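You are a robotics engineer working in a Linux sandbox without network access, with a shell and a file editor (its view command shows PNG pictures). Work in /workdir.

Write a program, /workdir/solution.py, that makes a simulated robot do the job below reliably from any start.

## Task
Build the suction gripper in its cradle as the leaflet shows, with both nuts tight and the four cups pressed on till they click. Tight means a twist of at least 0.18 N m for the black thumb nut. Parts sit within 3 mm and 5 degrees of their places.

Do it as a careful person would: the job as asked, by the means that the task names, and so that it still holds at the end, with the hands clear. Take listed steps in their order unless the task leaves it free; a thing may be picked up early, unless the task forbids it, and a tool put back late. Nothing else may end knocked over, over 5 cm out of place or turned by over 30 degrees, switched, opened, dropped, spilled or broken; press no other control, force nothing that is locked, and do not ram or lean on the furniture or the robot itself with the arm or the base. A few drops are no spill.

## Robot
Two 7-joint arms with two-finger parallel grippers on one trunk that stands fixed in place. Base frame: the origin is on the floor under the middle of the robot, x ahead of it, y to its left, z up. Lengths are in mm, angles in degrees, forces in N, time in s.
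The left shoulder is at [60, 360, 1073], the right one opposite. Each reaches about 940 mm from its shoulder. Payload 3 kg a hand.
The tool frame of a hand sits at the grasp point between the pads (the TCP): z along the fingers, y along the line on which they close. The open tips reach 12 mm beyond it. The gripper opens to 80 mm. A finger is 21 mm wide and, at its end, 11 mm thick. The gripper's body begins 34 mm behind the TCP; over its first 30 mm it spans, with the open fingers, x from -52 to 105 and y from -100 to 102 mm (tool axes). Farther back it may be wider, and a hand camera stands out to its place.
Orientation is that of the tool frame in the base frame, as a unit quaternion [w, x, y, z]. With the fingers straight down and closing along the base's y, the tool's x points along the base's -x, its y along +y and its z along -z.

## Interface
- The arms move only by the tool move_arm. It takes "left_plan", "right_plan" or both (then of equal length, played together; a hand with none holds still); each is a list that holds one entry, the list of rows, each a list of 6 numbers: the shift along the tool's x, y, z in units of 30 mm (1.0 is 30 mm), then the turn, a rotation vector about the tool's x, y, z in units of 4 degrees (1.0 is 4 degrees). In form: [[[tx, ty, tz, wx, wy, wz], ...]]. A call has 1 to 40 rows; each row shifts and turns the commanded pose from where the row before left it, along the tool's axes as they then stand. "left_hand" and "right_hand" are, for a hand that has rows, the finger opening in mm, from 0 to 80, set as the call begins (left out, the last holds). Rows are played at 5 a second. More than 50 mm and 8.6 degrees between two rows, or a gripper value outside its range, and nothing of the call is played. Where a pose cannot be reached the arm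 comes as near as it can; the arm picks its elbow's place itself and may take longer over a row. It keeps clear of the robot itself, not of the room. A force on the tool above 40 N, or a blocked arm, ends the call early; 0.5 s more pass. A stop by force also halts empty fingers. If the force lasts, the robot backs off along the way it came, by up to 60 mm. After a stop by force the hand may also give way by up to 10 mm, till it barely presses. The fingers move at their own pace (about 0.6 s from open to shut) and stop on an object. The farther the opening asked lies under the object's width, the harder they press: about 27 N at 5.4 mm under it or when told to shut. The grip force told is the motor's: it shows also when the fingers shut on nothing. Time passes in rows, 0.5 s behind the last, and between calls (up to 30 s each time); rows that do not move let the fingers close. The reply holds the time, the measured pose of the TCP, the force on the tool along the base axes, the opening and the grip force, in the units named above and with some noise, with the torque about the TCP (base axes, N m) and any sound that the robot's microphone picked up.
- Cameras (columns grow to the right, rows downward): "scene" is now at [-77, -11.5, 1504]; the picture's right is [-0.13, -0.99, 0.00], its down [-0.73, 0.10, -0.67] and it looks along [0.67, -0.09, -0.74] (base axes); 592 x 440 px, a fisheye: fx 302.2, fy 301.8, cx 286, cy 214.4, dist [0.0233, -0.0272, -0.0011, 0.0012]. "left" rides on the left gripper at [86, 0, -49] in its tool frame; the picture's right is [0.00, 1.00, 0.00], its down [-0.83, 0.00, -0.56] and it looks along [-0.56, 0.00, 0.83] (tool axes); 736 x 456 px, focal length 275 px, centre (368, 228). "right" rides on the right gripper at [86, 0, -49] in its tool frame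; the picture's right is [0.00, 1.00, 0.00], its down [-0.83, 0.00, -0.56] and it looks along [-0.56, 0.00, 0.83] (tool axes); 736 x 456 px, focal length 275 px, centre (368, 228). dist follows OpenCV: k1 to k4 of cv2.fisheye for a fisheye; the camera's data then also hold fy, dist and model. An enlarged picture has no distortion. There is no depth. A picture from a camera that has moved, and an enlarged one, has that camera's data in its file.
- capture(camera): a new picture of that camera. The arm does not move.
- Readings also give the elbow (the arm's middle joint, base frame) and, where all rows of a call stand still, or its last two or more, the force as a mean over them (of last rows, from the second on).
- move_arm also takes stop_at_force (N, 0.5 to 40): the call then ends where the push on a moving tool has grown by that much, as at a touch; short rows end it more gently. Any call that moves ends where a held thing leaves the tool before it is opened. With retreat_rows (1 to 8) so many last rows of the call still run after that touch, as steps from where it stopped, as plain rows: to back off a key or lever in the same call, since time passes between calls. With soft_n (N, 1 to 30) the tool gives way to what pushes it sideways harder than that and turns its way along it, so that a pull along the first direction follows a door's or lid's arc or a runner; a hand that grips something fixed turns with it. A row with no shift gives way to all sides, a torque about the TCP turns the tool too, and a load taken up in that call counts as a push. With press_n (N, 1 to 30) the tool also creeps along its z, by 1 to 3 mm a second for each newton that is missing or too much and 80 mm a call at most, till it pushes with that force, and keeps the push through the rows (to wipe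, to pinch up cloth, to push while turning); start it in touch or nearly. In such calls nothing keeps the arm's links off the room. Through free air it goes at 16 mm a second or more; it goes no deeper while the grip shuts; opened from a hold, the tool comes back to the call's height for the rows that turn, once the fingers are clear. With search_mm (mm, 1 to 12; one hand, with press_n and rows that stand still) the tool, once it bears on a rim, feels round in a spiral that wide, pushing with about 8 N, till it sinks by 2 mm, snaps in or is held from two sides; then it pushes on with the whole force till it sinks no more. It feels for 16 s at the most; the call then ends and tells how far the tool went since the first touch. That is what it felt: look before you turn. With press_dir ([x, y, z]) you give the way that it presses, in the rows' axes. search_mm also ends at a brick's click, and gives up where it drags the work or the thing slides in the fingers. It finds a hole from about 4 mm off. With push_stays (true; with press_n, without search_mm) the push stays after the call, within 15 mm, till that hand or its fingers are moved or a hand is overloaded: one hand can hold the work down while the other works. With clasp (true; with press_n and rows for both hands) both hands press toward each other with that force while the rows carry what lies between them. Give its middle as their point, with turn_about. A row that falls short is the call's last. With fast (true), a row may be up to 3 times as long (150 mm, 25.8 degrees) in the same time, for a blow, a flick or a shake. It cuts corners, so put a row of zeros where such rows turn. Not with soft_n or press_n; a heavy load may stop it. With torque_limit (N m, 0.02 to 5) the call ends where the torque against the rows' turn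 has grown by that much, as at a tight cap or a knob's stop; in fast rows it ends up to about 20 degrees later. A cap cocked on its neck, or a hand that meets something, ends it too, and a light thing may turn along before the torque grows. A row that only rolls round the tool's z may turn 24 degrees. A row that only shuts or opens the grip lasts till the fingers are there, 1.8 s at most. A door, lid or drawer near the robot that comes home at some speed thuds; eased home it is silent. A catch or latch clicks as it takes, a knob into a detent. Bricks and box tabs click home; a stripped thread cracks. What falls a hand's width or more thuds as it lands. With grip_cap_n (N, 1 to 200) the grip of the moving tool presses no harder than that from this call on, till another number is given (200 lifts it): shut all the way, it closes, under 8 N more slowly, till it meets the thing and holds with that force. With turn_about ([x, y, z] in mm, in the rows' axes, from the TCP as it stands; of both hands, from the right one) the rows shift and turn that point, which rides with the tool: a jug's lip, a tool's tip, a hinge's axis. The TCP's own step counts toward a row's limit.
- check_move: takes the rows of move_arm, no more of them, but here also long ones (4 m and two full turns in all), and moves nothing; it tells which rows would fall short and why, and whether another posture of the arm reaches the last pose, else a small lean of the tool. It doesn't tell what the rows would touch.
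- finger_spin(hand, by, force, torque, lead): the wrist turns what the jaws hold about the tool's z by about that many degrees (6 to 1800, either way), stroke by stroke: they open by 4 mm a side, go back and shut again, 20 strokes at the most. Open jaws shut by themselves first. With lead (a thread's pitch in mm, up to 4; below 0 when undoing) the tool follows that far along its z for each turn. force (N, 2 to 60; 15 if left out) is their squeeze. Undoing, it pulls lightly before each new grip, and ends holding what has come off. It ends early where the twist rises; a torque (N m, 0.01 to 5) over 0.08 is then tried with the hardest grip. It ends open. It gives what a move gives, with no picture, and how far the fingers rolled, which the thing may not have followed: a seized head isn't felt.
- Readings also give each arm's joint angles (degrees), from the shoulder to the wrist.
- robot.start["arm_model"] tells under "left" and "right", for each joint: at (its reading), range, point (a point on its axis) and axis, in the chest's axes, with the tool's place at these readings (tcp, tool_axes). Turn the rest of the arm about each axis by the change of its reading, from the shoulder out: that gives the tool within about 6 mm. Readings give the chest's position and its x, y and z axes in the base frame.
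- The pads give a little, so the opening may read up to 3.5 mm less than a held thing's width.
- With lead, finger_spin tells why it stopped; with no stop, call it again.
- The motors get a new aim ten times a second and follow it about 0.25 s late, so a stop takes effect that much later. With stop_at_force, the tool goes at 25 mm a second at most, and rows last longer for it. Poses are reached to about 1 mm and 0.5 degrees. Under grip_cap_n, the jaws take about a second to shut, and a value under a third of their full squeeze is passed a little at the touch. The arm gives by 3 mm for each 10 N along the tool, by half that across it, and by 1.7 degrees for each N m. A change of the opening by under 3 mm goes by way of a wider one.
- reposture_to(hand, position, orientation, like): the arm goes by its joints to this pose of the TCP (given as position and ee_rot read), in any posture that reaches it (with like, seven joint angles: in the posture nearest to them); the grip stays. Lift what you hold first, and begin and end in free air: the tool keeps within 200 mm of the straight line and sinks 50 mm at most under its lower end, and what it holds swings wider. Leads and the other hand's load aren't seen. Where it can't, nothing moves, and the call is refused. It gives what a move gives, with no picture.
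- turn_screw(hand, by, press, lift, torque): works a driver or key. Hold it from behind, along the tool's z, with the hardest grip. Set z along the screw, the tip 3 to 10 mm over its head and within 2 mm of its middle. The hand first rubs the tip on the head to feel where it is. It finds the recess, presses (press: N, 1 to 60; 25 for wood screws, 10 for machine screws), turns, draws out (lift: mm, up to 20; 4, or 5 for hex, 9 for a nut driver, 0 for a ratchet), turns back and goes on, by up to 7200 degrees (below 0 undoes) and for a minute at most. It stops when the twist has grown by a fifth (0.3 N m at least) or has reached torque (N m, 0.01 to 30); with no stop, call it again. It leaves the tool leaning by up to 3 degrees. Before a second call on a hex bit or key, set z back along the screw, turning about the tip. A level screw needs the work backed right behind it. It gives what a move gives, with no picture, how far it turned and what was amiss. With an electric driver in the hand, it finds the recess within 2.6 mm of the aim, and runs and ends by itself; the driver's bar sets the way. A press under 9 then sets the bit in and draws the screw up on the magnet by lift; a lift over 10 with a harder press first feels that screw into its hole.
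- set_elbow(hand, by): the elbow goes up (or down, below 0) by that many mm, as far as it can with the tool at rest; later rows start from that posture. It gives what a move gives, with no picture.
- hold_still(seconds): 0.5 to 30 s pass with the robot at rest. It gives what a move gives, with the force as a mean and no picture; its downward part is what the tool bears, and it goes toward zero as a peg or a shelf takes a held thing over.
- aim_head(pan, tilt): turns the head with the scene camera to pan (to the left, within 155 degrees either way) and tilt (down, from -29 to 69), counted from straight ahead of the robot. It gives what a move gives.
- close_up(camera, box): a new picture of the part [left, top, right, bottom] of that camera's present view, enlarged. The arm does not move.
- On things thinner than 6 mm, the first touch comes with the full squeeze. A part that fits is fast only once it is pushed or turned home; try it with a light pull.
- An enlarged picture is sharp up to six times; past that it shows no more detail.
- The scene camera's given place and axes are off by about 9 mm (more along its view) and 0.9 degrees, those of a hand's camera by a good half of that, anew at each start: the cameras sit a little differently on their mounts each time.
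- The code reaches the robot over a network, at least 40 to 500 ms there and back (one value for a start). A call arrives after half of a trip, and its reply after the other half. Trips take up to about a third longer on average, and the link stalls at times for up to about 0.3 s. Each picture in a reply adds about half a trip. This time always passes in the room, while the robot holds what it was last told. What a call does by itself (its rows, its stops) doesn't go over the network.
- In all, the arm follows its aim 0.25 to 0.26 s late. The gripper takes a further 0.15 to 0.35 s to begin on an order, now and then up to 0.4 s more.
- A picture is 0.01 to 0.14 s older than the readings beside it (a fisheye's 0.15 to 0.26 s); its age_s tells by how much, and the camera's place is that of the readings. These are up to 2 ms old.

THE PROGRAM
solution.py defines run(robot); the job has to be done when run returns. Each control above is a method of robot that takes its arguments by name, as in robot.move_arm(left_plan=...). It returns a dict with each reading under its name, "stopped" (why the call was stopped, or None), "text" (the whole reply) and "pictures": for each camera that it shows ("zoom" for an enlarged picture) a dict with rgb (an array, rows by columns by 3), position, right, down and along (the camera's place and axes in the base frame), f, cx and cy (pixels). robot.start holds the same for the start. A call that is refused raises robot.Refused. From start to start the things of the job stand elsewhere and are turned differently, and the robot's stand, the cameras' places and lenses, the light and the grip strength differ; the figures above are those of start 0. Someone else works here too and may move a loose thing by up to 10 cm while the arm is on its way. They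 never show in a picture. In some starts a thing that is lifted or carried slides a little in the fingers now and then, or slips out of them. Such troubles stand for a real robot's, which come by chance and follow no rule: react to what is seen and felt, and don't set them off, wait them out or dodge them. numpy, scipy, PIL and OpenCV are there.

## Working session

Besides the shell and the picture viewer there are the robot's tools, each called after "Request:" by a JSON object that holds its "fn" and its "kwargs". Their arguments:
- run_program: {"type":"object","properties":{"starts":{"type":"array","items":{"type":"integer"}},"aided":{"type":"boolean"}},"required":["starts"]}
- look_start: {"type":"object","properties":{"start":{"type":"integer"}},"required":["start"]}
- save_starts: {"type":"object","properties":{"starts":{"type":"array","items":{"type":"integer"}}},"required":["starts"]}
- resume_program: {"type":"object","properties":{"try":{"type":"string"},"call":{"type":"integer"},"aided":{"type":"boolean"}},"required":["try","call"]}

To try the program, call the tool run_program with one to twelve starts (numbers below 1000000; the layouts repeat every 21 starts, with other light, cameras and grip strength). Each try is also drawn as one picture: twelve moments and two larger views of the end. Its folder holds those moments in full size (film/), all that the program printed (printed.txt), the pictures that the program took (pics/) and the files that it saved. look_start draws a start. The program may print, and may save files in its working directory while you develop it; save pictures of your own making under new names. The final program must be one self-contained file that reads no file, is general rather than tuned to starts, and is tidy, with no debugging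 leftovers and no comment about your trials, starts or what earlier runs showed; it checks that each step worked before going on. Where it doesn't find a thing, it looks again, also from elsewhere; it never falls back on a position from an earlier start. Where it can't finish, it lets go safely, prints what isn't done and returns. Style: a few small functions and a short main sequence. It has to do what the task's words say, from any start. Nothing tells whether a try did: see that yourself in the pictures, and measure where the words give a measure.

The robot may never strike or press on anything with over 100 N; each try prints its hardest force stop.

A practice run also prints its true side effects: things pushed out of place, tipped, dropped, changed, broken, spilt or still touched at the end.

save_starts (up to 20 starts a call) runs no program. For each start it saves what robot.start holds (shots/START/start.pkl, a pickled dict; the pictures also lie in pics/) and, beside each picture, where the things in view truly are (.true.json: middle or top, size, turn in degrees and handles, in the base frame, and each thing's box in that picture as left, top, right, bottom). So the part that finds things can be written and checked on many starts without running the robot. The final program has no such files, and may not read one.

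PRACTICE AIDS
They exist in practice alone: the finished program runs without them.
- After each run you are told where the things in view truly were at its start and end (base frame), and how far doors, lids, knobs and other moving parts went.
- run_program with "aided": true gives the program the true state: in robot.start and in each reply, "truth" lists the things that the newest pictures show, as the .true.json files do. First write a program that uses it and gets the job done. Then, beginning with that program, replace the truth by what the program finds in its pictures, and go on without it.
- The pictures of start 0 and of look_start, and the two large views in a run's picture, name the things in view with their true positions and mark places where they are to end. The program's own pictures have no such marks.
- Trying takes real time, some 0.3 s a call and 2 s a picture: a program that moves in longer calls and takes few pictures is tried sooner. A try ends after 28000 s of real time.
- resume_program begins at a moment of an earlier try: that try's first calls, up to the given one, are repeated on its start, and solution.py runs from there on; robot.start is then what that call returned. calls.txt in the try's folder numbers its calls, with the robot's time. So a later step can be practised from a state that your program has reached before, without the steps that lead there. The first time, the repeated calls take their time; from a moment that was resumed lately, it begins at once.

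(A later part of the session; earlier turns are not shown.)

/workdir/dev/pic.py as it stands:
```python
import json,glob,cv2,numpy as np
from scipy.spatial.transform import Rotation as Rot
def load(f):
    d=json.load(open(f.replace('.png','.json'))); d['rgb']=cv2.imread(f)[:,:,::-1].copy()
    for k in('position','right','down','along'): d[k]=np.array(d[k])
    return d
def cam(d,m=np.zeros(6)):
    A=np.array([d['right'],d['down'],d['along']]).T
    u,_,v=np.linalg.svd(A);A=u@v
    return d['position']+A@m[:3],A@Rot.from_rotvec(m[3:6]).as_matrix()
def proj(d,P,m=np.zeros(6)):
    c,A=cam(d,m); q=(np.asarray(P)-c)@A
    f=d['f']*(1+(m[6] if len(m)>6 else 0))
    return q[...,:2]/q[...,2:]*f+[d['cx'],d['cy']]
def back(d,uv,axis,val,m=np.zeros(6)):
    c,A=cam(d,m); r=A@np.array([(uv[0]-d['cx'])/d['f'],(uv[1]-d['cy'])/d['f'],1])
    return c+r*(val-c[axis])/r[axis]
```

```bash
cd /workdir && cat dev/src/60_steps.py; cat dev/debug.py; cat dev/lg.sh dev/build.sh
```

```text
# ---------------------------------------------------------------- handling

def grasp(hand, part, hold):
    """Come down around the part and shut the fingers on it."""
    hand.travel(hold.tool.raised(50), opening=hold.opening)
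    check_unmoved(hand, part)
    hand.move(hold.tool.raised(38), step=8)
    if hand.feel(hold.tool, 5, 5) and hand.pose.p[2] > hold.tool.p[2] + 3:
        log("bump", hand.pose.p - hold.tool.p, hand.reading("contact_force"), hand.reading("moment"))
        hand.bench.bumps.append(hold.tool)
        raise Failed(f"the hand met something beside the {part.kind.name}")
    short = hold.tool.inverse().apply(hand.pose.p) * (1, 0, 1)
    log("grasp", hold.tool.inverse().apply(hand.pose.p), hand.reply["stopped"])
    hand.load = hold._replace(held=Pose(hold.held.p - short, hold.held.R))
    hand.bench.forget(part)
    hand.play([STILL] * 2, opening=0, goal=hand.aim)
    log("shut", hand.reading("opening"), hand.reading("finger_force"), hand.reading("contact_force"))


def let_go(hand):
    """Open the fingers a little, if they press, and rise clear."""
    hand.load = None
    if hand.reading("finger_force") > 3:
        hand.play([STILL] * 2, opening=min(hand.reading("opening") + GAP, 80), goal=hand.aim)
    hand.move(hand.pose.raised(45), step=10)


def set_down(hand, spots):
    """Stand the held part on the first of these spots that will do."""
    kind, ground = hand.load.kind, hand.bench.ground()
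    for spot in spots:
        effort, target = onto_spot(hand, hand.load, spot, ground)
        if effort < np.inf:
            hand.travel((target @ hand.load.held.inverse()).raised(20))
            hand.feel((target @ hand.load.held.inverse()).raised(-3), 2, 3)
            log("set down", spot, (hand.pose @ hand.load.held).p - target.p, tilt(target.R[:, 2]), hand.reply["stopped"] and "stopped")
            let_go(hand)
            upright = tilt(target.R[:, 2]) < 45
            hand.bench.loose.append(Part(kind, pose(*target.p[:2], TABLE, bearing(target.R[:, 0])) if upright else target))
            return
    raise Failed(f"there is no place to put the {kind.name} down")


def press(hand, force, **options):
    """Push straight down, whichever way the tool leans."""
    hand.play([STILL] * 8, press_n=force, press_dir=(-hand.pose.R[2]).tolist(), **options)
    log("  press", force, options, hand.pose.p, hand.reading("contact_force"))


def peck(hand, tool):
    """Feel down toward the tool's pose from just above the pin; returns how far the tool stays from there."""
    hand.move(tool.raised(hand.load.kind.pin.height + 3), step=3)
    hand.feel(tool.raised(-2), 1.5, 4)
    log("  felt", hand.pose.p - tool.p, hand.reading("contact_force"), hand.reply["stopped"] and "stopped")
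    return hand.pose.p - tool.p


def start_nut(hand, tool):
    """Set the nut on the tip of its stud, anew if the arm has strayed; returns whether it can be spun on."""
    if tilt(-tool.R[:, 2]) > 3 or np.linalg.norm(hand.load.held.p[:2]) > 2:
        return False
    return any(np.hypot(x, y) < 0.9 and gap < NUT.pin.height + 2 for x, y, gap in (peck(hand, tool) for _ in range(4)))


def slide_on(hand, tool):
    """Slide the held part down its pin, a little to the side where it bears on the tip; returns whether it went on."""
    for offset in ((0, 0, 0), (0, 0, 0), (1.2, 0, 0), (-1.2, 0, 0), (0, 1.2, 0), (0, -1.2, 0)):
        gap = peck(hand, Pose(tool.p + offset, tool.R))[2]
        if gap > 4:
            hand.feel(hand.pose.raised(-gap - 2), 1.5, 10)
            log("  pushed", hand.pose.p - tool.p, hand.reading("contact_force"))
        if hand.pose.p[2] - tool.p[2] < hand.load.kind.pin.height - 4:
            return True
    return False


def put_on(hand, seat):
    """Carry the held part to its seat and put it over the pin."""
    kind = hand.load.kind
    for _ in range(2):
        effort, target = onto_seat(hand, hand.load, seat, hand.bench.ground())
        if effort == np.inf:
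            break
        hand.travel((target @ hand.load.held.inverse()).raised(kind.pin.height + 14))
        measure_load(hand)
        tool = target @ hand.load.held.inverse()
        hand.move(tool.raised(kind.pin.height + 8), step=3)
        if (start_nut if kind is NUT else slide_on)(hand, tool):
            return
    raise Failed(f"the {kind.name} did not go onto its pin")


def tighten(hand):
    """Run the nut in the fingers down its stud; returns whether it came tight."""
    hand.load = None
    for torque in (0.28, 0.28, 0.24, 0.22):
        stopped = hand.call(hand.robot.finger_spin, hand=hand.name, by=1200, force=15, torque=torque, lead=1.0)
        log("spin", hand.reply["fingers rolled"], stopped, hand.pose.p)
        if stopped and "torque asked for" in stopped:
            return True
    return False


def fasten(hand):
    """Make the held part fast on its pin and let go; returns whether that was felt or heard."""
    kind, fast = hand.load.kind, True
    if kind is NUT:
        fast = tighten(hand)
    elif kind is CUP:
        for force in (12, 25):
            if force == 12 or not hand.clicked:
                press(hand, force)
        fast = hand.clicked
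    let_go(hand)
    return fast


def recover(hand, place):
    """After a mishap: put down what is still held, or else get clear and see what lies around."""
    places = [hand.pose.p, place] if hand.lost else [place]
    for _ in range(3):
        try:
            if hand.load:
                return set_down(hand, bare_spots(hand.pose.p, hand.bench.ground()))
            let_go(hand)
            for target, around in product(places, (0, 150)):
                scan(hand, target, around)
            return
        except Failed as trouble:
            print(f"Trying again: {trouble}.")
            places = [hand.pose.p]
    raise GaveUp(f"the {hand.name} hand can't get free")


# ---------------------------------------------------------------- the job

def use(hand, hands):
    """Get the other arm out of the way."""
    for other in hands:
        if other is not hand:
            other.park()
    hand.lost = hand.clicked = False
    return hand


def take_stock(hands):
    """Look closely at the likeliest doubtful findings till all parts are accounted for, and strike the rest."""
    bench = hands[0].bench
    doubtful = [part for part in bench.loose if part.score < Part.SURE]
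    bench.loose = [part for part in bench.loose if part.score >= Part.SURE]
    for kind in KINDS:
        for part in [part for part in doubtful if part.kind is kind][:4]:
            if bench.missing(kind):
                locate(use(min(hands, key=lambda hand: np.linalg.norm(hand.shoulder - part.middle)), hands), part)


def choose(hands, kind, seats):
    """The next thing to do for this kind of part; the bench is searched again if there is nothing."""
    bench = hands[0].bench
    for around in (None, 50, 150):
        if around:
            log("RESURVEY", [(part.kind.name[-3:], part.middle[:2].round().astype(int).tolist(), round(part.score, 2), round(part.tilt)) for part in bench.loose])
            bench.loose = [part for part in bench.loose if part.kind is not kind]
            for hand in hands:
                survey(use(hand, hands), around)
        take_stock(hands)
        plan = best_plan(hands, kind, seats)
        if plan:
            return plan
    raise GaveUp(f"no {kind.name} was found within reach")


def push_home(hand, part):
    """Take hold of a part that sits loose or high on its pin and make it fast."""
    hold = easiest(hold for hold in holds(hand, part, hand.bench.ground(), touch=6) if hold.direct)
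    if not hold:
        raise Failed(f"the {part.kind.name} can't be taken on its pin")
    grasp(hand, part, hold)
    if part.kind is not NUT:
        press(hand, 15, search_mm=2)
    return fasten(hand)


def mount(plan):
    """Bring the planned part to its seat and make it fast; returns it as it is seen there, or None."""
    hand, kind, fast = plan.hand, plan.part.kind, False
    seat = measure_seat(hand, kind, plan.seat)
    grasp(hand, plan.part, plan.hold)
    try:
        put_on(hand, seat)
        fast = fasten(hand)
    except Failed as trouble:
        print(f"Trying again: {trouble}.")
        recover(hand, plan.part.middle)
    for tries_left in (2, 1, 0):
        part = on_pin(hand, kind, seat)
        if not part or (fast or kind in (BAR, SLEEVE)) and part.pose.p[2] < seat.p[2] + 2:
            return part
        fast = tries_left and push_home(hand, part)
    raise GaveUp(f"a {kind.name} is on its pin but not fast")


def carry_out(plan):
    """Measure the part if that is still to do, or else move it as planned; returns it if it is mounted now."""
    hand, part = plan.hand, plan.part
    if part.score < Part.MEASURED:
        if not locate(hand, part):
            raise Failed(f"the {part.kind.name} is not where it was")
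        return None
    log("PLAN", part.kind.name, hand.name, plan.seat or plan.spot[:2], "e%d lean%d roll%d slack%d open%d" % (plan.effort, tilt(-plan.hold.tool.R[:, 2]), hand.roll(*plan.hold.tool), hand.slack(*plan.hold.tool), plan.hold.opening))
    if plan.seat:
        return mount(plan)
    grasp(hand, part, plan.hold)
    return set_down(hand, [plan.spot])


def mount_all(hands, kind):
    """One step of the leaflet: all the parts of a kind."""
    seats = list(kind.seats)
    for _ in range(60):
        plan = choose(hands, kind, seats)
        hand = use(plan.hand, hands)
        try:
            if part := carry_out(plan):
                hand.bench.mounted.append(part)
                seats.remove(plan.seat)
        except Failed as trouble:
            print(f"Trying again: {trouble}.")
            recover(hand, plan.part.middle)
        if not seats:
            return
    raise GaveUp(f"a {kind.name} could not be mounted")


def withdraw(hand):
    """Put down what the hand still holds and take the arm away."""
    try:
        if hand.load:
            recover(hand, hand.pose.p)
        hand.park()
    except (Failed, GaveUp) as trouble:
        print(f"The {hand.name} arm is not clear: {trouble}.")


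def run(robot):
    bench = Bench()
    hands = [Hand(robot, bench, name) for name in ("left", "right")]
    try:
        for hand in hands:
            get_bearings(use(hand, hands))
            survey(hand)
        for kind in KINDS:
            mount_all(hands, kind)
        print("The suction gripper is built.")
    except (Failed, GaveUp) as trouble:
        print(f"Not finished: {trouble}.")
    for hand in hands:
        withdraw(hand)


np.set_printoptions(precision=2, suppress=True, linewidth=250)
import time as _t
_t0, _c0 = _t.time(), _t.process_time()
_state = dict(wait=0, clock=0, pics=0, calls=0, truth={})
_run, _print = run, print


def print(*a):
    def f(x):
        if isinstance(x, (float, np.floating)): return "%.2f" % x
        if isinstance(x, tuple): return "(" + ",".join(map(f, x)) + ")"
        if isinstance(x, list): return "[" + " ".join(map(f, x)) + "]"
        return str(x)
    _lines.append("%4.0f c%d p%d [w%.0f r%.0f u%.0f] " % (_state["clock"], _state["calls"], _state["pics"], _t.time() - _t0, _state["wait"], _t.process_time() - _c0) + " ".join(map(f, a)))
    open("log.txt", "a").write(_lines[-1] + "\n")


_lines = []
LIMIT = 2300
log = print


def truth(p):
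    t = _state.get("seen") or []
    x = min(t, key=lambda x: np.linalg.norm(np.array(x["centre"]) - p), default=None)
    return x and "T:%s %d,%d,%d t%d" % (x["name"][-3:], *x["centre"], x["tilt"])


class Spy:
    def __init__(self, robot):
        self._r, self.start, self.Refused = robot, robot.start, robot.Refused
        self._views = []

    def __getattr__(self, name):
        def call(**k):
            t = _t.time()
            r = getattr(self._r, name)(**k)
            _state["wait"] += _t.time() - t
            open("times.txt", "a").write("%d %s %.1f %.1f\n" % (_state["calls"] + 1, name, r.get("clock", _state["clock"]) - _state["clock"], _t.time() - t))
            _state["calls"] += 1
            if _state["clock"] > LIMIT or sum("RESURVEY" in l for l in _lines) > 2: raise SystemError("debug cap")
            if r.get("truth"): _state["truth"] = r["truth"]
            if name == "close_up": _state["seen"] = r.get("truth")
            _state["clock"] = r.get("clock", _state["clock"])
            if name == "close_up": _state["pics"] += 1
            for l in r["text"].split("\n"):
                if l.startswith("heard") or "short" in l or "reach" in l: print("   !", l[:200])
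            if r["stopped"] and "as much as was asked" not in r["stopped"] and name == "move_arm": print("   !", r["stopped"][:200])
            return r
        return call


_picture = Hand.picture
_meta = []


def _pic(self, target, span):
    import json
    v = _picture(self, target, span)
    held = self.load and [self.load.kind.name, self.load.held.p.tolist(), self.load.held.R.tolist()]
    open("views.jsonl", "a").write(json.dumps(dict(n=_state["pics"], hand=self.name, tcp=self.pose.p.tolist(), R=self.pose.R.tolist(), given=[v.given.p.tolist(), v.given.R.tolist()],
         mount=self.mount.tolist(), target=np.asarray(target).tolist(), opening=self.reading("opening"), held=held, truth=_state.get("seen"),
         wood=None if self.wood is None else self.wood.tolist(), cradle=self.cradle and [self.cradle.p.tolist(), self.cradle.R.tolist()])) + "\n")
    return v


Hand.picture = _pic


def run(robot):
    import traceback
    try:
        _run(Spy(robot))
    except Exception:
        print(traceback.format_exc())
        _print(traceback.format_exc()[-200:])
    _print("\n".join(l[:140] for l in _lines if any(k in l for k in ("finished", "built")))[-300:])
#!/bin/sh
# dev/lg.sh run [width]
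sed 's/ c[0-9]* \(p[0-9]*\) \[w[0-9]* r[0-9]* u[0-9]*\]/ \1/' /workdir/runs/$1/log.txt | grep -v '^ *File\|^ *~\|^    [a-z_]' | cut -c1-${2:-200}
#!/bin/sh
# debug build: dev/build.sh [extra files]; final build: dev/build.sh final
cd /workdir
if [ "$1" = final ]; then cat dev/src/*.py | grep -v '^ *log(' > solution.py; else cat dev/src/*.py dev/debug.py "$@" > solution.py; fi
python3 -m py_compile solution.py && wc -l solution.py
```

```bash
cd /workdir && dev/lg.sh 018_start0 170 | head -90
```

```text
 162 p30 locate sleeve 0.86 3 [843.9  -14.51 748.51] 0.49 T:eve 844,-15,749 t0
 162 p30 PLAN sleeve right [684. 112.] e86 lean29 roll126 slack14 open34
 173 p31 unmoved 0.93 [-0.1  -0.14 -0.02] T:eve 844,-15,749 t0
 177 p31 bump [ 0.7  -0.59  8.56] [-0.30 0.10 0.10] [0.00 0.00 0.02]
 177 p31 Trying again: the hand met something beside the sleeve.
 213 p35 locate cup 0.84 2 [ 708.86 -336.45  753.47] 70.36 T:cup 709,-336,753 t70
 213 p35 PLAN cup right [ 588. -320.] e115 lean10 roll-90 slack173 open56
 230 p36 unmoved 0.90 [-0.27  0.28  0.11] T:cup 709,-336,753 t70
 235 p36 grasp [-0.16 -0.26  0.5 ] None
 237 p36 shut 37.00 27.20 [-0.40 0.80 0.70]
 246 p36 set down [ 588. -320.  740.] [ 0.75  0.02 -0.33] 20.00 stopped
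 249 p36 PLAN sleeve right [684. 112.] e146 lean29 roll126 slack14 open34
 260 p37 unmoved 0.93 [-0.31 -0.01  0.03] T:eve 844,-15,749 t0
 265 p37 bump [0.2  0.01 9.06] [-0.90 0.50 1.10] [-0.02 0.08 0.00]
 265 p37 Trying again: the hand met something beside the sleeve.
 280 p39 PLAN sleeve right [684. 112.] e206 lean29 roll126 slack14 open34
 289 p40 unmoved 0.94 [-0.2  -0.35 -0.01] T:eve 844,-15,749 t0
 293 p40 bump [ 0.5  -0.09  9.16] [0.30 -0.30 0.90] [-0.01 -0.01 -0.01]
 293 p40 Trying again: the hand met something beside the sleeve.
 308 p42 PLAN sleeve right [684. 112.] e264 lean39 roll141 slack25 open34
 317 p43 unmoved 0.94 [-0.35 -0.24 -0.05] T:eve 844,-15,749 t0
 321 p43 bump [ 0.7  -0.29 20.36] [-0.20 0.30 0.10] [-0.02 0.00 -0.02]
 321 p43 Trying again: the hand met something beside the sleeve.
 337 p45 PLAN sleeve right [684. 112.] e320 lean29 roll126 slack14 open34
 346 p46 unmoved 0.95 [-0.18 -0.14 -0.08] T:eve 844,-15,749 t0
 351 p46 bump [0.1  1.21 7.66] [-0.30 -0.20 0.30] [0.00 0.04 -0.02]
 351 p46 Trying again: the hand met something beside the sleeve.
 366 p48 PLAN sleeve right [684. 112.] e378 lean39 roll141 slack25 open34
 376 p49 unmoved 0.93 [-0.15 -0.39 -0.02] T:eve 844,-15,749 t0
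 380 p49 bump [-0.5   0.21 21.26] [0.30 1.00 2.80] [-0.05 0.11 -0.02]
 380 p49 Trying again: the hand met something beside the sleeve.
 395 p51 PLAN sleeve right [684. 112.] e433 lean29 roll126 slack14 open34
 406 p52 unmoved 0.93 [-0.3  -0.03  0.04] T:eve 844,-15,749 t0
 410 p52 bump [-0.1   0.61  9.36] [0.90 -0.40 0.90] [-0.03 0.01 0.01]
 410 p52 Trying again: the hand met something beside the sleeve.
 425 p54 PLAN sleeve right [684. 112.] e492 lean39 roll141 slack25 open34
 437 p55 unmoved 0.93 [-0.15 -0.41 -0.03] T:eve 844,-15,749 t0
 441 p55 bump [ 0.2   0.31 20.96] [-0.10 0.40 0.50] [-0.01 0.01 0.00]
 441 p55 Trying again: the hand met something beside the sleeve.
 456 p57 PLAN sleeve right [684. 112.] e547 lean29 roll126 slack14 open34
 467 p58 unmoved 0.94 [-0.28 -0.17  0.02] T:eve 844,-15,749 t0
 472 p58 bump [1.7  1.01 6.06] [1.70 0.10 -0.20] [-0.02 0.09 0.01]
 472 p58 Trying again: the hand met something beside the sleeve.
 486 p60 PLAN sleeve right [684. 112.] e606 lean39 roll141 slack25 open34
 499 p61 unmoved 0.93 [-0.4  -0.33 -0.  ] T:eve 844,-15,749 t0
 503 p61 bump [ 0.6   0.71 20.16] [0.80 -0.90 0.40] [-0.01 0.05 0.01]
 503 p61 Trying again: the hand met something beside the sleeve.
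 518 p63 PLAN sleeve right [684. 112.] e661 lean29 roll126 slack14 open34
 533 p64 unmoved 0.95 [-0.28 -0.08  0.03] T:eve 844,-15,749 t0
 537 p64 bump [ 1.5  -0.79  7.56] [0.20 -0.10 -0.30] [0.03 -0.02 -0.02]
 537 p64 Trying again: the hand met something beside the sleeve.
 552 p66 PLAN sleeve right [684. 112.] e720 lean39 roll141 slack25 open34
 566 p67 unmoved 0.94 [-0.   -0.44 -0.08] T:eve 844,-15,749 t0
 569 p67 bump [-0.   -0.19 21.16] [-0.80 -0.50 0.00] [-0.01 0.03 -0.02]
 569 p67 Trying again: the hand met something beside the sleeve.
 585 p69 PLAN sleeve right [684. 112.] e775 lean29 roll126 slack14 open34
 598 p70 unmoved 0.93 [-0.16  0.01 -0.03] T:eve 844,-15,749 t0
 602 p70 bump [0.8  0.11 8.16] [0.80 -0.20 0.90] [-0.04 0.02 0.01]
 602 p70 Trying again: the hand met something beside the sleeve.
 617 p72 PLAN sleeve right [684. 112.] e834 lean39 roll141 slack25 open34
 636 p73 unmoved 0.93 [-0.34 -0.29 -0.04] T:eve 844,-15,749 t0
 639 p73 bump [ 0.4   1.21 20.16] [0.40 -0.50 0.30] [0.00 0.06 0.01]
 639 p73 Trying again: the hand met something beside the sleeve.
 654 p75 PLAN sleeve right [684. 112.] e889 lean29 roll126 slack14 open34
 672 p76 unmoved 0.93 [-0.18 -0.16 -0.04] T:eve 844,-15,749 t0
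 676 p76 bump [ 0.8  -0.09  8.16] [0.00 0.10 0.90] [-0.04 0.04 0.06]
 676 p76 Trying again: the hand met something beside the sleeve.
 691 p78 PLAN sleeve right [684. 112.] e948 lean39 roll141 slack25 open34
 707 p79 unmoved 0.94 [-0.27 -0.15 -0.06] T:eve 844,-15,749 t0
 710 p79 bump [ 2.5   0.11 18.56] [1.20 0.90 0.80] [-0.03 0.06 -0.02]
 710 p79 Trying again: the hand met something beside the sleeve.
 726 p81 PLAN sleeve right [684. 112.] e1003 lean29 roll126 slack14 open34
 741 p82 unmoved 0.93 [-0.12 -0.08 -0.03] T:eve 844,-15,749 t0
 745 p82 bump [-0.1   1.41  8.46] [0.30 -0.60 0.30] [-0.01 0.01 -0.04]
 745 p82 Trying again: the hand met something beside the sleeve.
 760 p84 PLAN sleeve right [684. 112.] e1061 lean39 roll141 slack25 open34
 778 p85 unmoved 0.93 [-0.25 -0.31 -0.06] T:eve 844,-15,749 t0
 782 p85 bump [ 1.2   1.01 19.46] [0.90 -0.30 0.10] [-0.05 -0.01 -0.01]
 782 p85 Trying again: the hand met something beside the sleeve.
 797 p87 PLAN sleeve right [684. 112.] e1117 lean29 roll126 slack14 open34
 818 p88 unmoved 0.93 [-0.15 -0.08 -0.07] T:eve 844,-15,749 t0
 822 p88 bump [0.3  0.11 9.26] [0.00 0.40 1.10] [-0.04 0.00 -0.02]
 822 p88 Trying again: the hand met something beside the sleeve.
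 837 p90 PLAN sleeve right [684. 112.] e1175 lean39 roll141 slack25 open34
 852 p91 unmoved 0.93 [-0.29 -0.42 -0.07] T:eve 844,-15,749 t0
 856 p91 bump [ 0.4   0.31 20.16] [2.60 0.70 1.00] [-0.01 0.11 0.06]
 856 p91 Trying again: the hand met something beside the sleeve.
 871 p93 PLAN sleeve right [684. 112.] e1231 lean29 roll126 slack14 open34
 891 p94 unmoved 0.94 [-0.2  -0.32  0.01] T:eve 844,-15,749 t0
 895 p94 bump [-0.    1.11  8.36] [2.30 0.80 0.50] [-0.02 0.12 0.09]
```

```bash
cd /workdir && dev/lg.sh 018_start6 190 | head -70; echo ------; dev/lg.sh 018_start8 190 | head -50
```

```text
 174 p30 locate sleeve 0.87 3 [847.33 167.   747.59] 88.87 T:eve 847,167,747 t90
 199 p32 locate sleeve 0.89 3 [677.69 146.25 755.93] 0.59 T:eve 677,146,757 t0
 216 p32 PLAN sleeve left [612.  64.] e0 lean0 roll4 slack140 open34
 220 p33 unmoved 0.84 [-0.38 -0.23  0.07] T:eve 677,146,757 t0
 225 p33 grasp [-0.09  0.66 -0.9 ] None
 226 p33 shut 15.10 19.80 [0.10 -0.30 -0.10]
 233 p33 set down [612.  64. 740.] [-0.07 -0.18  0.3 ] 0.00 stopped
 237 p33 PLAN sleeve left [780. 208.] e277 lean11 roll-93 slack5 open34
 245 p34 unmoved 0.86 [-0.02  0.1  -0.04] T:eve 847,167,747 t90
 250 p34 grasp [ 1.3  -1.18 -0.05] None
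 252 p34 shut 14.00 19.80 [0.50 -0.30 0.30]
 264 p34 set down [780. 208. 740.] [-0.01 -0.1  -0.29] 70.00 stopped
 282 p36 locate sleeve 0.89 2 [781.31 209.46 747.75] 89.88 T:eve 781,209,747 t90
 282 p36 PLAN sleeve left [708. 328.] e233 lean0 roll-63 slack57 open34
 290 p37 unmoved 0.75 [ 0.02 -0.15  0.06] T:eve 781,209,747 t90
 295 p37 grasp [-0.43  0.81 -0.27] None
 297 p37 shut 14.50 20.20 [-0.10 0.40 0.00]
 305 p37 set down [708. 328. 740.] [-0.47  0.   -0.44] 70.00 stopped
 320 p39 locate cup bar 0.82 2 [663.24 246.64 759.72] 0.43 T:bar 663,247,760 t0
 320 p39 PLAN cup bar left (0,78,44) e9 lean0 roll10 slack177 open40
 336 p41 seat 0.85 [ 0.09  0.16 -0.07]
 341 p42 unmoved 0.73 [0.25 0.06 0.29] T:bar 663,247,760 t0
 346 p42 grasp [-0.56  1.36 -0.8 ] None
 347 p42 shut 21.70 20.30 [0.20 -0.30 0.00]
 351 p43 load 0.76 [ 0.41 -0.21 -0.74  0.23 -0.14 -0.03] [748.67 125.85 837.94] T:bar 749,126,837 t0
 360 p43   felt [0.46 0.25 1.63] [-1.00 -0.10 1.30] stopped
 376 p45 on_pin cup bar 0.74 [ 0.95 78.   44.24] 0.60 -0.12 T:bar 750,125,804 t0
 394 p47 locate cup bar 0.65 2 [ 665.46 -142.47  758.92] 1.04 T:bar 666,-143,760 t0
 394 p47 PLAN cup bar right (0,-78,44) e12 lean0 roll-74 slack148 open40
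 408 p49 seat 0.77 [-0.32 -0.22 -0.22]
 416 p50 unmoved 0.67 [-0.18  0.47 -0.65] T:bar 666,-143,760 t0
 420 p50 grasp [-0.21 -0.4   0.1 ] None
 422 p50 shut 21.20 19.60 [0.60 -0.30 0.30]
 425 p51 load 0.62 [ 0.55  0.19  0.53 -0.25  0.18  0.14] [748.2  -30.48 835.27] T:bar 749,-31,836 t0
 432 p51   felt [ 1.1   0.43 18.77] [-0.30 0.00 1.10] stopped
 436 p51   pushed [ 0.4  -0.77  0.07] [1.30 -0.30 3.80]
 453 p53 on_pin cup bar 0.19 [ -0.66 -79.29  43.52] 0.27 0.16 T:bar 750,-7,803 t76
 453 p53 RESURVEY [(cup,[759 -378],0.77,1) (cup,[666 -345],0.74,1) (cup,[651 -264],0.73,1) (cup,[819 -224],0.65,2) (eve,[612 225],0.80,0) (nut,[630 184],0.80,0) (eve,[762 407],0.67,0) (nut,[
 522 p71 RESURVEY [(cup,[759 -378],0.77,1) (cup,[666 -345],0.74,1) (cup,[651 -264],0.73,1) (cup,[819 -224],0.65,2) (eve,[612 225],0.80,0) (nut,[630 184],0.80,0) (eve,[762 407],0.67,0) (nut,[
 610 p92 locate cup bar 0.27 1 [728.11   3.8  755.49] 101.77 T:nut 610,-53,748 t0
 610 p92 Not finished: no cup bar was found within reach.
------
 175 p30 locate cup bar 0.68 2 [620.99 140.68 759.02] 0.86 T:bar 621,141,760 t0
 175 p30 PLAN cup bar right (0,78,44) e11 lean0 roll-36 slack41 open40
 192 p32 seat 0.67 [ 0.05 -0.03 -0.03]
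 198 p33 unmoved 0.77 [ 0.18 -0.06  0.11] T:bar 621,141,760 t0
 203 p33 grasp [ 0.51 -0.44 -0.4 ] None
 204 p33 shut 21.20 41.80 [0.50 -0.30 1.60]
 209 p34 load 0.67 [ 0.42 -0.23 -0.23 -0.07 -0.31 -0.04] [714.48  19.34 837.33] T:bar 715,19,837 t1
 218 p34   felt [ 0.16 -0.18  1.62] [0.20 -0.40 0.90] stopped
 235 p36 on_pin cup bar 0.71 [ 1.19 77.57 43.2 ] 0.62 0.04 T:bar 715,19,804 t0
 249 p38 locate cup bar 0.74 2 [ 622.91 -246.44  758.83] 0.37 T:bar 623,-246,760 t0
 249 p38 PLAN cup bar right (0,-78,44) e12 lean0 roll-75 slack216 open40
 264 p40 seat 0.67 [-0.08  0.04 -0.05]
 271 p41 unmoved 0.74 [-0.73  0.46  0.12] T:bar 623,-246,760 t0
 276 p41 grasp [0.12 0.01 0.1 ] None
 278 p41 shut 21.20 41.90 [0.50 -0.30 -0.10]
 282 p42 load 0.66 [ 0.56 -0.03 -0.06 -0.3  -0.29  0.08] [ 713.23 -137.21  836.65] T:bar 714,-137,837 t0
 289 p42   felt [ 1.    0.09 18.95] [0.70 0.10 -0.60] stopped
 293 p42   pushed [ 0.4   1.69 -0.15] [-1.10 2.40 2.10]
 310 p44 on_pin cup bar 0.22 [ -0.33 -79.45  45.64] 0.07 -0.18 T:bar 714,-91,776 t180
 310 p44 RESURVEY [(cup,[816 -213],0.87,1) (cup,[878 -259],0.84,1) (cup,[744 -440],0.81,1) (cup,[603 -402],0.79,1) (nut,[919 -390],0.73,0) (nut,[640 274],0.70,0) (eve,[846 316],0.67,0) (eve,
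 382 p62 RESURVEY [(cup,[816 -213],0.87,1) (cup,[878 -259],0.84,1) (cup,[744 -440],0.81,1) (cup,[603 -402],0.79,1) (nut,[919 -390],0.73,0) (nut,[640 274],0.70,0) (eve,[846 316],0.67,0) (eve,
 460 p80 Not finished: no cup bar was found within reach.
```

```bash
cd /workdir && ls runs/018_start8 runs/018_start8/film; cat runs/018_start8/calls.txt | cut -c1-220 | sed -n '108,135p'; cat dev/offline.py
```

```text
runs/018_start8:
calls.txt
film
film.png
log.txt
pics
printed.txt
solution.py
times.txt
views.jsonl

runs/018_start8/film:
00_0s.png
01_31s.png
02_62s.png
03_80s.png
04_104s.png
05_146s.png
06_187s.png
07_235s.png
08_278s.png
09_329s.png
10_411s.png
11_467s.png
108 318.0 s move_arm
109 321.8 s move_arm
110 322.1 s close_up
111 325.6 s move_arm
112 325.9 s close_up
113 328.7 s move_arm
114 329.0 s close_up
115 331.7 s move_arm
116 332.0 s close_up
117 334.9 s move_arm
118 335.2 s close_up
119 338.1 s move_arm
120 338.4 s close_up
121 341.1 s move_arm
122 341.5 s close_up
123 344.2 s move_arm
124 344.5 s close_up
125 347.3 s move_arm
126 347.7 s close_up
127 351.9 s move_arm
128 355.4 s move_arm
129 355.7 s close_up
130 358.6 s move_arm
131 358.9 s close_up
132 361.6 s move_arm
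133 361.9 s close_up
134 364.5 s move_arm
135 364.8 s close_up
import sys,glob,json,time; sys.path.insert(0,'/workdir/dev')
import pic
exec(''.join(open(f).read() for f in sorted(glob.glob('/workdir/dev/src/*.py'))))
np.set_printoptions(precision=2,suppress=True,linewidth=170)
def draw(view,items,at=None,span=None,size=240):
    im=np.nan_to_num(view.image).astype(np.uint8)[:,:,::-1].copy()
    sc=1; o=np.zeros(2)
    if at is not None:
        h=span/2*view.f/np.linalg.norm(at-view.camera.p); c=view.pixels(at); sc=size/2/h; o=c-h
        im=cv2.warpAffine(im,np.array([[sc,0,-o[0]*sc],[0,sc,-o[1]*sc]]),(size,size))
    for kind,where,txt in items:
        P,_,_=kind.outline(where,view); uv=(view.pixels(P)-o)*sc
        for u in uv: cv2.circle(im,(int(u[0]*8),int(u[1]*8)),5,(0,255,0),-1,shift=3)
        cv2.putText(im,txt,(2,12) if at is not None else tuple(uv.mean(0).astype(int)),0,.4,(255,0,255),1)
    return im
def sheet(ims,cols,f='/tmp/a.png'):
    ims=list(ims); ims+= [np.zeros_like(ims[0])]*(-len(ims)%cols)
    cv2.imwrite(f,np.vstack([np.hstack(ims[i:i+cols]) for i in range(0,len(ims),cols)]))
import pickle
KN={'bar':BAR,'nut':NUT,'sleeve':SLEEVE,'cup':CUP}
KIND={k.name:k for k in KINDS}
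def P2(x): return x and Pose(*map(np.array,x))
class Run:
    def __init__(s,name):
        s.d='/workdir/runs/'+name
        s.meta={m['n']:m for m in map(json.loads,open(s.d+'/views.jsonl'))}
        s.files=sorted(glob.glob(s.d+'/pics/*zoom.png'),key=lambda f:int(f.split('/')[-1].split('_')[0]))
    def view(s,n,mount=None):
        m=s.meta[n]; v=View(pic.load(s.files[n-1]),P2(m['given']),np.array(m['mount']) if mount is None else mount)
        v.tcp=Pose(np.array(m['tcp']),np.array(m['R'])); v.m=m; v.cradle=P2(m['cradle']); v.wood=m['wood'] and np.array(m['wood']); v.target=np.array(m['target'])
        if m['held']: v.kind=KIND[m['held'][0]]; v.held=P2(m['held'][1:])
        else:
            for f in fingers(m['opening']-3)+fingers(m['opening']+3): v.blank(v.tcp.apply(f*(1.15,1,1)+UP))
        return v
```

```bash
cd /workdir && for s in 3 5 7 10 12 13 17 19 20; do echo "== $s"; dev/lg.sh 018_start$s 150 | grep -A4 'load' | grep -B1 -A3 'felt' | grep 'felt\|pushed\|on_pin' | cut -c1-140 | head -70; done | head -330
```

```text
== 3
 254 p37   felt [-0.02 -0.82  1.77] [-0.40 0.20 0.00] stopped
 270 p39 on_pin cup bar 0.76 [  0.35 -78.62  43.73] 0.12 0.03 T:bar 714,-67,804 t0
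 370 p48   felt [ 0.27 -0.01  2.83] [-1.00 1.50 2.10] stopped
 385 p50 on_pin cup bar 0.65 [ 0.49 77.29 43.44] 0.25 -0.33 T:bar 715,89,804 t0
 438 p56   felt [0.31 0.04 6.21] [-0.40 -1.10 0.60] stopped
 678 p64   felt [ 0.15 -0.27  6.  ] [0.20 0.90 -0.10] stopped
 924 p72   felt [-0.61 -0.9   0.42] [-0.80 0.50 0.70] stopped
 938 p74 on_pin sleeve 0.80 [-59.59  76.35  55.67] 0.37 -0.12 T:eve 654,88,805 t0
1054 p89   felt [-0.9   0.26  0.26] [0.10 -0.50 2.50] None
1068 p91 on_pin sleeve 0.77 [59.35 78.32 55.6 ] 0.09 -0.18 T:eve 773,90,805 t0
1120 p97   felt [-0.08 -0.34 -0.17] [-0.70 -1.20 3.10] None
1134 p99 on_pin sleeve 0.78 [-58.24 -80.27  55.64] 0.37 -0.18 T:eve 655,-68,805 t0
1177 p103   felt [-0.45 -0.57  0.17] [-0.80 0.10 0.00] stopped
1191 p105 on_pin sleeve 0.80 [ 60.32 -79.07  55.83] 0.24 -0.13 T:eve 774,-67,805 t0
1245 p111   felt [-0.46  0.3   0.58] [-1.20 -0.80 2.70] None
1262 p113 on_pin cup 0.88 [-59.89 -79.35  73.79] 0.30 -0.18 T:cup 654,-67,830 t0
1312 p119   felt [ 0.45 -0.49  2.  ] [-0.20 -0.10 1.00] stopped
1329 p121 on_pin cup 0.90 [ 60.21 -78.79  74.39] 0.06 -0.13 T:cup 774,-67,830 t0
1376 p127   felt [0.62 0.75 0.88] [-0.60 -0.60 0.90] stopped
1393 p129 on_pin cup 0.89 [-59.29  77.59  74.14] 0.09 -0.12 T:cup 655,90,830 t0
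1475 p138   felt [0.26 0.77 8.61] [0.70 -0.20 1.00] stopped
1478 p138   pushed [0.36 0.17 0.61] [-5.90 -3.80 3.20]
== 5
 185 p34   felt [0.59 0.49 2.52] [0.50 -0.30 0.70] stopped
 200 p36 on_pin cup bar 0.73 [  0.23 -77.61  43.53] 0.30 0.47 T:bar 750,-101,804 t0
 327 p53   felt [1.03 0.33 2.75] [1.80 0.20 -0.70] stopped
 343 p55 on_pin cup bar 0.75 [ 0.73 77.85 44.06] 0.20 0.44 T:bar 750,54,804 t0
 391 p61   felt [-0.5  -1.05  6.8 ] [0.30 0.60 0.60] stopped
 394 p61   felt [0.5  0.25 7.  ] [0.20 0.40 0.00] stopped
 619 p69   felt [0.36 0.23 6.45] [-1.40 -2.90 0.40] stopped
 858 p77   felt [1.31 0.41 0.65] [0.90 0.10 1.00] stopped
 871 p79 on_pin sleeve 0.79 [-59.12  79.25  56.16] 0.17 0.26 T:eve 690,56,805 t0
 917 p85   felt [-0.12 -0.25 10.09] [0.80 -1.00 -1.20] stopped
 920 p85   pushed [ 0.48 -0.35  0.29] [-1.00 -0.30 3.40]
 933 p87 on_pin sleeve 0.81 [-60.38 -76.72  55.93] 0.46 0.26 T:eve 689,-101,805 t0
 983 p93   felt [-0.45  1.25  0.91] [-0.70 -0.70 1.50] stopped
 998 p95 on_pin sleeve 0.77 [59.   78.97 55.83] 0.19 0.26 T:eve 808,56,805 t0
== 7
 233 p36   felt [ 0.33 -0.33  2.72] [-0.20 0.00 -0.60] stopped
 250 p38 on_pin cup bar 0.73 [ 0.68 77.9  43.62] 0.32 -0.25 T:bar 715,-52,804 t0
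 313 p44   felt [1.23 0.44 2.61] [-0.30 -0.20 0.30] stopped
 329 p46 on_pin cup bar 0.58 [  1.65 -78.68  43.62] 0.69 0.42 T:bar 715,-208,804 t0
 385 p52   felt [0.74 0.1  6.52] [-0.20 0.60 -0.50] stopped
 615 p60   felt [ 0.09 -0.47  6.47] [0.50 1.70 1.30] stopped
 902 p75   felt [0.09 0.22 0.06] [0.40 0.30 -0.70] None
 916 p77 on_pin sleeve 0.76 [-60.48 -78.74  55.72] 0.33 -0.25 T:eve 653,-208,805 t0
 976 p83   felt [ 1.01 -0.49 -0.14] [-0.10 0.20 0.10] stopped
 990 p85 on_pin sleeve 0.79 [-59.32  77.01  55.43] 0.48 -0.34 T:eve 655,-52,805 t0
1045 p91   felt [-0.12 -0.01  0.04] [-1.00 0.70 2.70] None
1060 p93 on_pin sleeve 0.80 [60.67 76.65 55.5 ] 0.44 -0.33 T:eve 775,-53,805 t0
1158 p102   felt [-0.52  0.49 23.83] [1.70 0.60 0.10] stopped
1163 p102   pushed [-0.32  0.09  0.13] [1.90 2.30 1.90]
1178 p104 on_pin sleeve 0.78 [ 58.84 -79.56  55.65] 0.15 -0.25 T:eve 772,-209,805 t0
1232 p110   felt [ 0.27 -0.15  1.02] [0.30 0.90 0.00] stopped
1250 p112 on_pin cup 0.87 [ 59.66 -79.27  74.15] 0.04 -0.25 T:cup 773,-209,830 t0
1422 p132   felt [ 0.23 -0.12  1.06] [-0.50 0.50 -0.10] stopped
1440 p134 on_pin cup 0.88 [-59.56 -78.74  74.26] 0.12 -0.25 T:cup 654,-208,830 t0
1536 p143   felt [0.57 0.43 0.77] [0.60 -0.60 0.20] stopped
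1554 p145 on_pin cup 0.88 [-59.73  78.07  73.96] 0.28 -0.25 T:cup 654,-51,830 t0
1666 p155   felt [0.32 0.04 0.8 ] [1.70 2.00 0.70] stopped
1683 p157 on_pin cup 0.84 [60.62 77.46 74.17] 0.24 -0.25 T:cup 774,-52,830 t0
== 10
 181 p34   felt [0.21 0.06 2.54] [1.70 0.00 0.30] stopped
 196 p36 on_pin cup bar 0.66 [-0.35 77.29 44.28] 0.36 -0.44 T:bar 714,89,804 t0
 250 p42   felt [0.49 0.77 2.2 ] [0.40 0.10 -0.60] stopped
 265 p44 on_pin cup bar 0.66 [ -0.42 -78.42  45.46] 1.03 -0.43 T:bar 714,-66,804 t0
 309 p50   felt [-0.11  0.31  6.82] [-0.70 0.00 -1.00] stopped
 533 p58   felt [ 0.21 -0.03  7.3 ] [-1.40 0.60 1.50] stopped
 773 p66   felt [-0.04 -0.29  0.51] [0.70 0.10 0.40] stopped
 786 p68 on_pin sleeve 0.74 [-60.8  78.   56.2] 0.23 -0.30 T:eve 654,91,805 t0
 837 p74   felt [-0.02  0.3   0.73] [0.80 -0.40 0.60] stopped
 850 p76 on_pin sleeve 0.77 [59.36 76.38 56.4 ] 0.16 0.08 T:eve 774,88,805 t0
1008 p96   felt [-0.1   0.81  0.66] [-0.20 -1.00 2.20] None
1021 p98 on_pin sleeve 0.72 [-60.37 -76.47  57.18] 0.21 0.08 T:eve 654,-65,805 t0
1122 p122   felt [ 0.26 -1.56  0.42] [-0.90 0.00 -0.10] stopped
1135 p124 on_pin sleeve 0.70 [ 59.64 -80.48  56.06] 0.27 0.08 T:eve 774,-69,805 t0
1185 p130   felt [ 0.15 -0.13  9.27] [-0.70 0.10 0.80] stopped
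1187 p130   pushed [-0.05 -0.43  1.07] [-2.00 -1.90 6.80]
1248 p138   felt [0.17 0.23 1.17] [-1.80 -0.70 -1.10] stopped
1263 p140 on_pin cup 0.85 [ 60.6  -79.29  74.43] 0.16 -0.30 T:cup 774,-67,830 t0
1308 p146   felt [0.59 0.57 0.85] [-0.20 -0.70 0.40] stopped
1323 p148 on_pin cup 0.90 [-59.79  79.19  74.18] 0.09 -0.30 T:cup 654,91,830 t0
1404 p157   felt [0.44 0.05 8.53] [-0.40 0.60 0.30] stopped
1406 p157   pushed [0.34 0.05 0.73] [-1.70 2.40 4.50]
== 12
 178 p34   felt [-0.18 -0.06  1.41] [-0.10 0.30 0.80] stopped
 192 p36 on_pin cup bar 0.68 [-0.3  77.95 43.7 ] 0.22 -0.91 T:bar 714,161,804 t0
 292 p45   felt [0.57 0.12 1.72] [1.00 0.00 0.50] stopped
 307 p47 on_pin cup bar 0.74 [  1.58 -78.    43.88] 0.26 -0.82 T:bar 715,5,804 t0
 353 p53   felt [0.21 0.   6.75] [0.10 -1.10 -0.20] stopped
 578 p61   felt [ 0.64 -0.17  5.74] [-0.30 -0.10 0.40] stopped
 806 p69   felt [0.08 0.61 0.19] [-0.20 0.40 2.20] None
 819 p71 on_pin sleeve 0.79 [59.7  77.28 56.11] 0.45 -0.35 T:eve 774,160,805 t0
 865 p77   felt [0.19 0.17 0.33] [0.20 -0.70 1.90] None
 878 p79 on_pin sleeve 0.79 [-59.67  77.32  55.84] 0.17 -0.35 T:eve 654,160,805 t0
 932 p85   felt [-0.16  0.58 -0.7 ] [0.00 0.30 0.50] stopped
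 945 p87 on_pin sleeve 0.75 [-59.74 -77.51  55.04] 0.50 -0.07 T:eve 654,5,805 t0
== 13
 271 p39   felt [ 0.24 -0.16  2.49] [-0.40 0.00 -0.20] stopped
 288 p41 on_pin cup bar 0.68 [ 1.25 77.98 42.81] 0.48 0.41 T:bar 715,19,804 t0
 369 p48   felt [-0.4   0.15 -0.35] [0.10 0.20 2.40] None
 385 p50 on_pin cup bar 0.66 [ -0.73 -77.58  43.51] 0.15 -0.11 T:bar 713,-136,804 t0
 439 p56   felt [-0.25 -0.17  6.22] [-0.20 -0.10 0.60] stopped
 670 p64   felt [ 0.15 -0.25  6.17] [0.40 0.10 0.80] stopped
 898 p72   felt [-0.53  0.65 -0.16] [2.40 -1.40 2.40] None
 912 p74 on_pin sleeve 0.69 [-59.95  77.17  56.83] 0.18 0.13 T:eve 653,18,805 t0
 966 p80   felt [-0.68  0.44 24.38] [0.30 -1.20 -0.50] stopped
 971 p80   pushed [-0.68  0.04 -0.12] [-0.60 0.70 2.80]
 985 p82 on_pin sleeve 0.86 [-61.11 -76.8   55.79] 0.08 0.07 T:eve 653,-136,805 t0
1038 p88   felt [ 0.29 -0.07 -0.04] [0.00 1.00 0.40] stopped
1053 p90 on_pin sleeve 0.87 [60.89 77.48 55.96] 0.11 0.07 T:eve 775,19,805 t0
1152 p99   felt [ 0.15  0.06 25.08] [2.50 2.40 -0.80] stopped
1157 p99   pushed [-0.05 -0.24 -0.12] [3.40 2.90 1.70]
1172 p101 on_pin sleeve 0.78 [ 58.8  -79.96  55.83] 0.52 0.13 T:eve 773,-139,805 t0
1223 p107   felt [ 0.24 -0.51  0.68] [-0.20 -1.00 0.00] stopped
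1240 p109 on_pin cup 0.84 [-60.17 -77.18  74.14] 0.32 0.13 T:cup 654,-136,830 t0
1291 p115   felt [ 0.43 -0.2   0.49] [0.40 0.20 1.20] stopped
1308 p117 on_pin cup 0.86 [ 60.53 -78.13  73.89] 0.27 0.13 T:cup 774,-137,830 t0
1359 p123   felt [0.31 0.65 0.34] [-0.10 -0.30 0.10] stopped
1376 p125 on_pin cup 0.86 [-59.44  77.66  73.93] 0.12 0.13 T:cup 654,19,830 t0
1425 p131   felt [0.15 0.19 7.47] [-0.20 -0.50 -0.20] stopped
1428 p131   pushed [0.35 0.99 1.17] [0.00 -0.20 3.00]
== 17
 227 p36   felt [-0.21 -0.13  1.44] [0.20 1.40 0.30] stopped
 243 p38 on_pin cup bar 0.78 [ -0.29 -77.23  44.02] 0.12 0.17 T:bar 714,5,804 t0
 298 p44   felt [ 0.96 -0.5   2.98] [0.30 1.10 0.40] stopped
 313 p46 on_pin cup bar 0.68 [ 0.4  78.58 44.03] 0.26 -0.21 T:bar 715,161,804 t0
 364 p52   felt [ 0.16 -0.06  6.1 ] [-0.10 -1.10 -0.20] stopped
 605 p60   felt [0.24 0.12 6.88] [0.50 0.20 -0.10] stopped
 826 p66   felt [ 0.35  0.17 25.84] [0.00 1.00 -0.90] stopped
 831 p66   pushed [0.65 0.17 0.54] [-2.40 1.70 5.80]
 845 p68 on_pin sleeve 0.72 [-59.49 -78.13  56.35] 0.16 -0.18 T:eve 654,5,805 t0
 901 p74   felt [ 0.09 -0.3   0.39] [-1.30 -0.20 3.10] None
 915 p76 on_pin sleeve 0.81 [59.78 77.21 56.46] 0.13 -0.18 T:eve 774,160,805 t0
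1090 p95   felt [ 0.06 -0.19  0.43] [0.00 -0.20 0.50] stopped
1103 p97 on_pin sleeve 0.82 [-59.76  77.07  56.32] 0.40 -0.17 T:eve 654,160,805 t0
1231 p121   felt [0.32 0.65 0.52] [0.10 0.30 0.80] stopped
1245 p123 on_pin sleeve 0.81 [ 59.79 -78.21  56.48] 0.13 -0.18 T:eve 773,4,805 t0
1296 p129   felt [ 0.19 -0.52  0.4 ] [0.90 0.10 0.80] stopped
1313 p131 on_pin cup 0.85 [-61.14 -77.72  73.48] 0.26 0.07 T:cup 653,5,830 t0
1368 p137   felt [-0.07 -0.12  0.8 ] [0.00 1.50 0.80] stopped
1384 p139 on_pin cup 0.92 [-59.78  77.34  74.65] 0.01 -0.18 T:cup 654,160,830 t0
1433 p145   felt [ 0.09 -0.4   0.42] [0.80 -0.60 0.10] stopped
1449 p147 on_pin cup 0.81 [ 59.   -79.1   73.78] 0.88 0.07 T:cup 773,4,830 t0
1588 p162   felt [-0.03 -0.2   0.89] [-0.30 -0.70 0.20] stopped
1605 p164 on_pin cup 0.90 [60.58 76.81 74.33] 0.08 -0.18 T:cup 775,159,830 t0
== 19
 259 p40   felt [-0.61  0.69 18.99] [0.50 -0.50 -0.10] stopped
 263 p40   pushed [-0.01  0.29  2.19] [-1.50 -3.00 6.30]
 279 p42 on_pin cup bar 0.74 [ -0.17 -77.14  43.76] 0.37 0.13 T:bar 714,5,804 t0
 372 p51   felt [0.75 0.02 2.58] [0.60 -0.20 0.60] stopped
 387 p53 on_pin cup bar 0.74 [-0.48 78.12 44.17] 0.05 -0.06 T:bar 714,161,804 t0
 431 p59   felt [0.54 0.43 6.4 ] [0.60 -0.40 -0.10] stopped
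 666 p67   felt [0.3  0.23 6.97] [-0.60 0.20 0.10] stopped
 902 p75   felt [-0.44  0.1   0.31] [0.70 -0.90 0.80] stopped
 916 p77 on_pin sleeve 0.83 [-61.78  77.19  55.38] 0.33 -0.12 T:eve 652,160,805 t0
 962 p83   felt [-0.33  0.48  8.89] [0.40 -0.10 -0.10] stopped
 965 p83   pushed [-0.63  0.38 -0.01] [2.40 0.00 0.60]
 978 p85 on_pin sleeve 0.82 [58.3  77.97 55.81] 0.22 -0.12 T:eve 772,160,805 t0
1027 p91   felt [ 0.59 -0.01  1.27] [-1.40 0.60 0.00] stopped
1040 p93 on_pin sleeve 0.83 [-58.58 -78.66  55.73] 0.01 -0.12 T:eve 655,4,805 t0
1090 p99   felt [ 0.03 -0.41  0.13] [-1.10 0.30 0.00] stopped
1103 p101 on_pin sleeve 0.83 [ 60.68 -79.87  56.01] 0.16 -0.12 T:eve 774,3,805 t0
1156 p107   felt [-0.02  0.01  0.9 ] [0.90 -0.20 0.70] stopped
1172 p109 on_pin cup 0.87 [-60.18 -78.1   74.46] 0.03 0.07 T:cup 654,4,830 t0
1224 p115   felt [0.45 0.01 1.09] [-0.70 0.50 0.60] stopped
1240 p117 on_pin cup 0.90 [-61.07  77.09  74.29] 0.14 -0.12 T:cup 653,160,830 t0
1286 p123   felt [0.15 0.25 8.27] [0.30 -0.80 -0.40] stopped
1289 p123   pushed [ 0.85 -0.15  0.87] [-1.40 -0.50 3.80]
1835 p188   felt [0.06 0.26 1.08] [-1.60 0.60 -0.60] stopped
1851 p190 on_pin cup 0.90 [59.85 78.33 74.41] 0.04 -0.12 T:cup 774,161,830 t0
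== 20
 190 p34   felt [-0.04  0.32  2.46] [0.70 0.90 0.10] stopped
 206 p36 on_pin cup bar 0.75 [-0.24 77.71 43.9 ] 0.42 -0.25 T:bar 714,19,804 t0
 309 p45   felt [-1.21 -0.18  1.66] [0.00 0.00 0.80] stopped
 325 p47 on_pin cup bar 0.66 [ -0.09 -78.04  43.6 ] 0.39 0.22 T:bar 714,-137,804 t0
 383 p53   felt [0.62 0.04 7.01] [-0.70 0.10 0.60] stopped
 685 p64   felt [-0.21 -0.32  6.6 ] [-0.80 0.60 1.30] stopped
 916 p72   felt [-0.65  0.49  0.16] [0.30 0.10 0.20] stopped
 930 p74 on_pin sleeve 0.79 [-61.99 -76.62  55.67] 0.59 0.04 T:eve 652,-136,805 t0
 983 p80   felt [ 0.57 -0.28  0.34] [-0.80 0.00 -0.30] stopped
 998 p82 on_pin sleeve 0.68 [-58.85  77.99  55.69] 0.18 0.04 T:eve 655,19,805 t0
1055 p88   felt [ 0.01 -0.15  0.93] [-0.30 -0.20 0.10] stopped
1069 p90 on_pin sleeve 0.79 [60.2  77.02 56.21] 0.24 -0.16 T:eve 774,18,805 t0
1185 p99   felt [-0.86 -0.14 24.03] [4.60 0.70 -1.60] stopped
1189 p99   pushed [-0.66  0.56  0.13] [2.80 -0.60 2.70]
1204 p101 on_pin sleeve 0.71 [ 57.7  -79.7   55.97] 0.60 0.04 T:eve 772,-138,805 t0
1254 p107   felt [ 1.22 -0.69  1.11] [-1.00 0.00 -1.10] stopped
1271 p109 on_pin cup 0.87 [-60.37 -77.17  74.08] 0.11 0.04 T:cup 654,-136,830 t0
1318 p115   felt [-0.62 -0.63  0.88] [0.00 -1.00 -0.10] stopped
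1335 p117 on_pin cup 0.86 [ 59.95 -78.7   73.97] 0.40 0.04 T:cup 774,-138,830 t0
1384 p123   felt [0.16 0.13 0.71] [0.00 -0.80 0.00] stopped
1402 p125 on_pin cup 0.85 [-60.01  78.18  73.87] 0.31 0.04 T:cup 654,19,830 t0
1451 p131   felt [ 0.67 -0.03  8.28] [-0.20 -0.30 0.20] stopped
1454 p131   pushed [0.37 0.57 0.68] [-1.00 0.30 -0.30]
```

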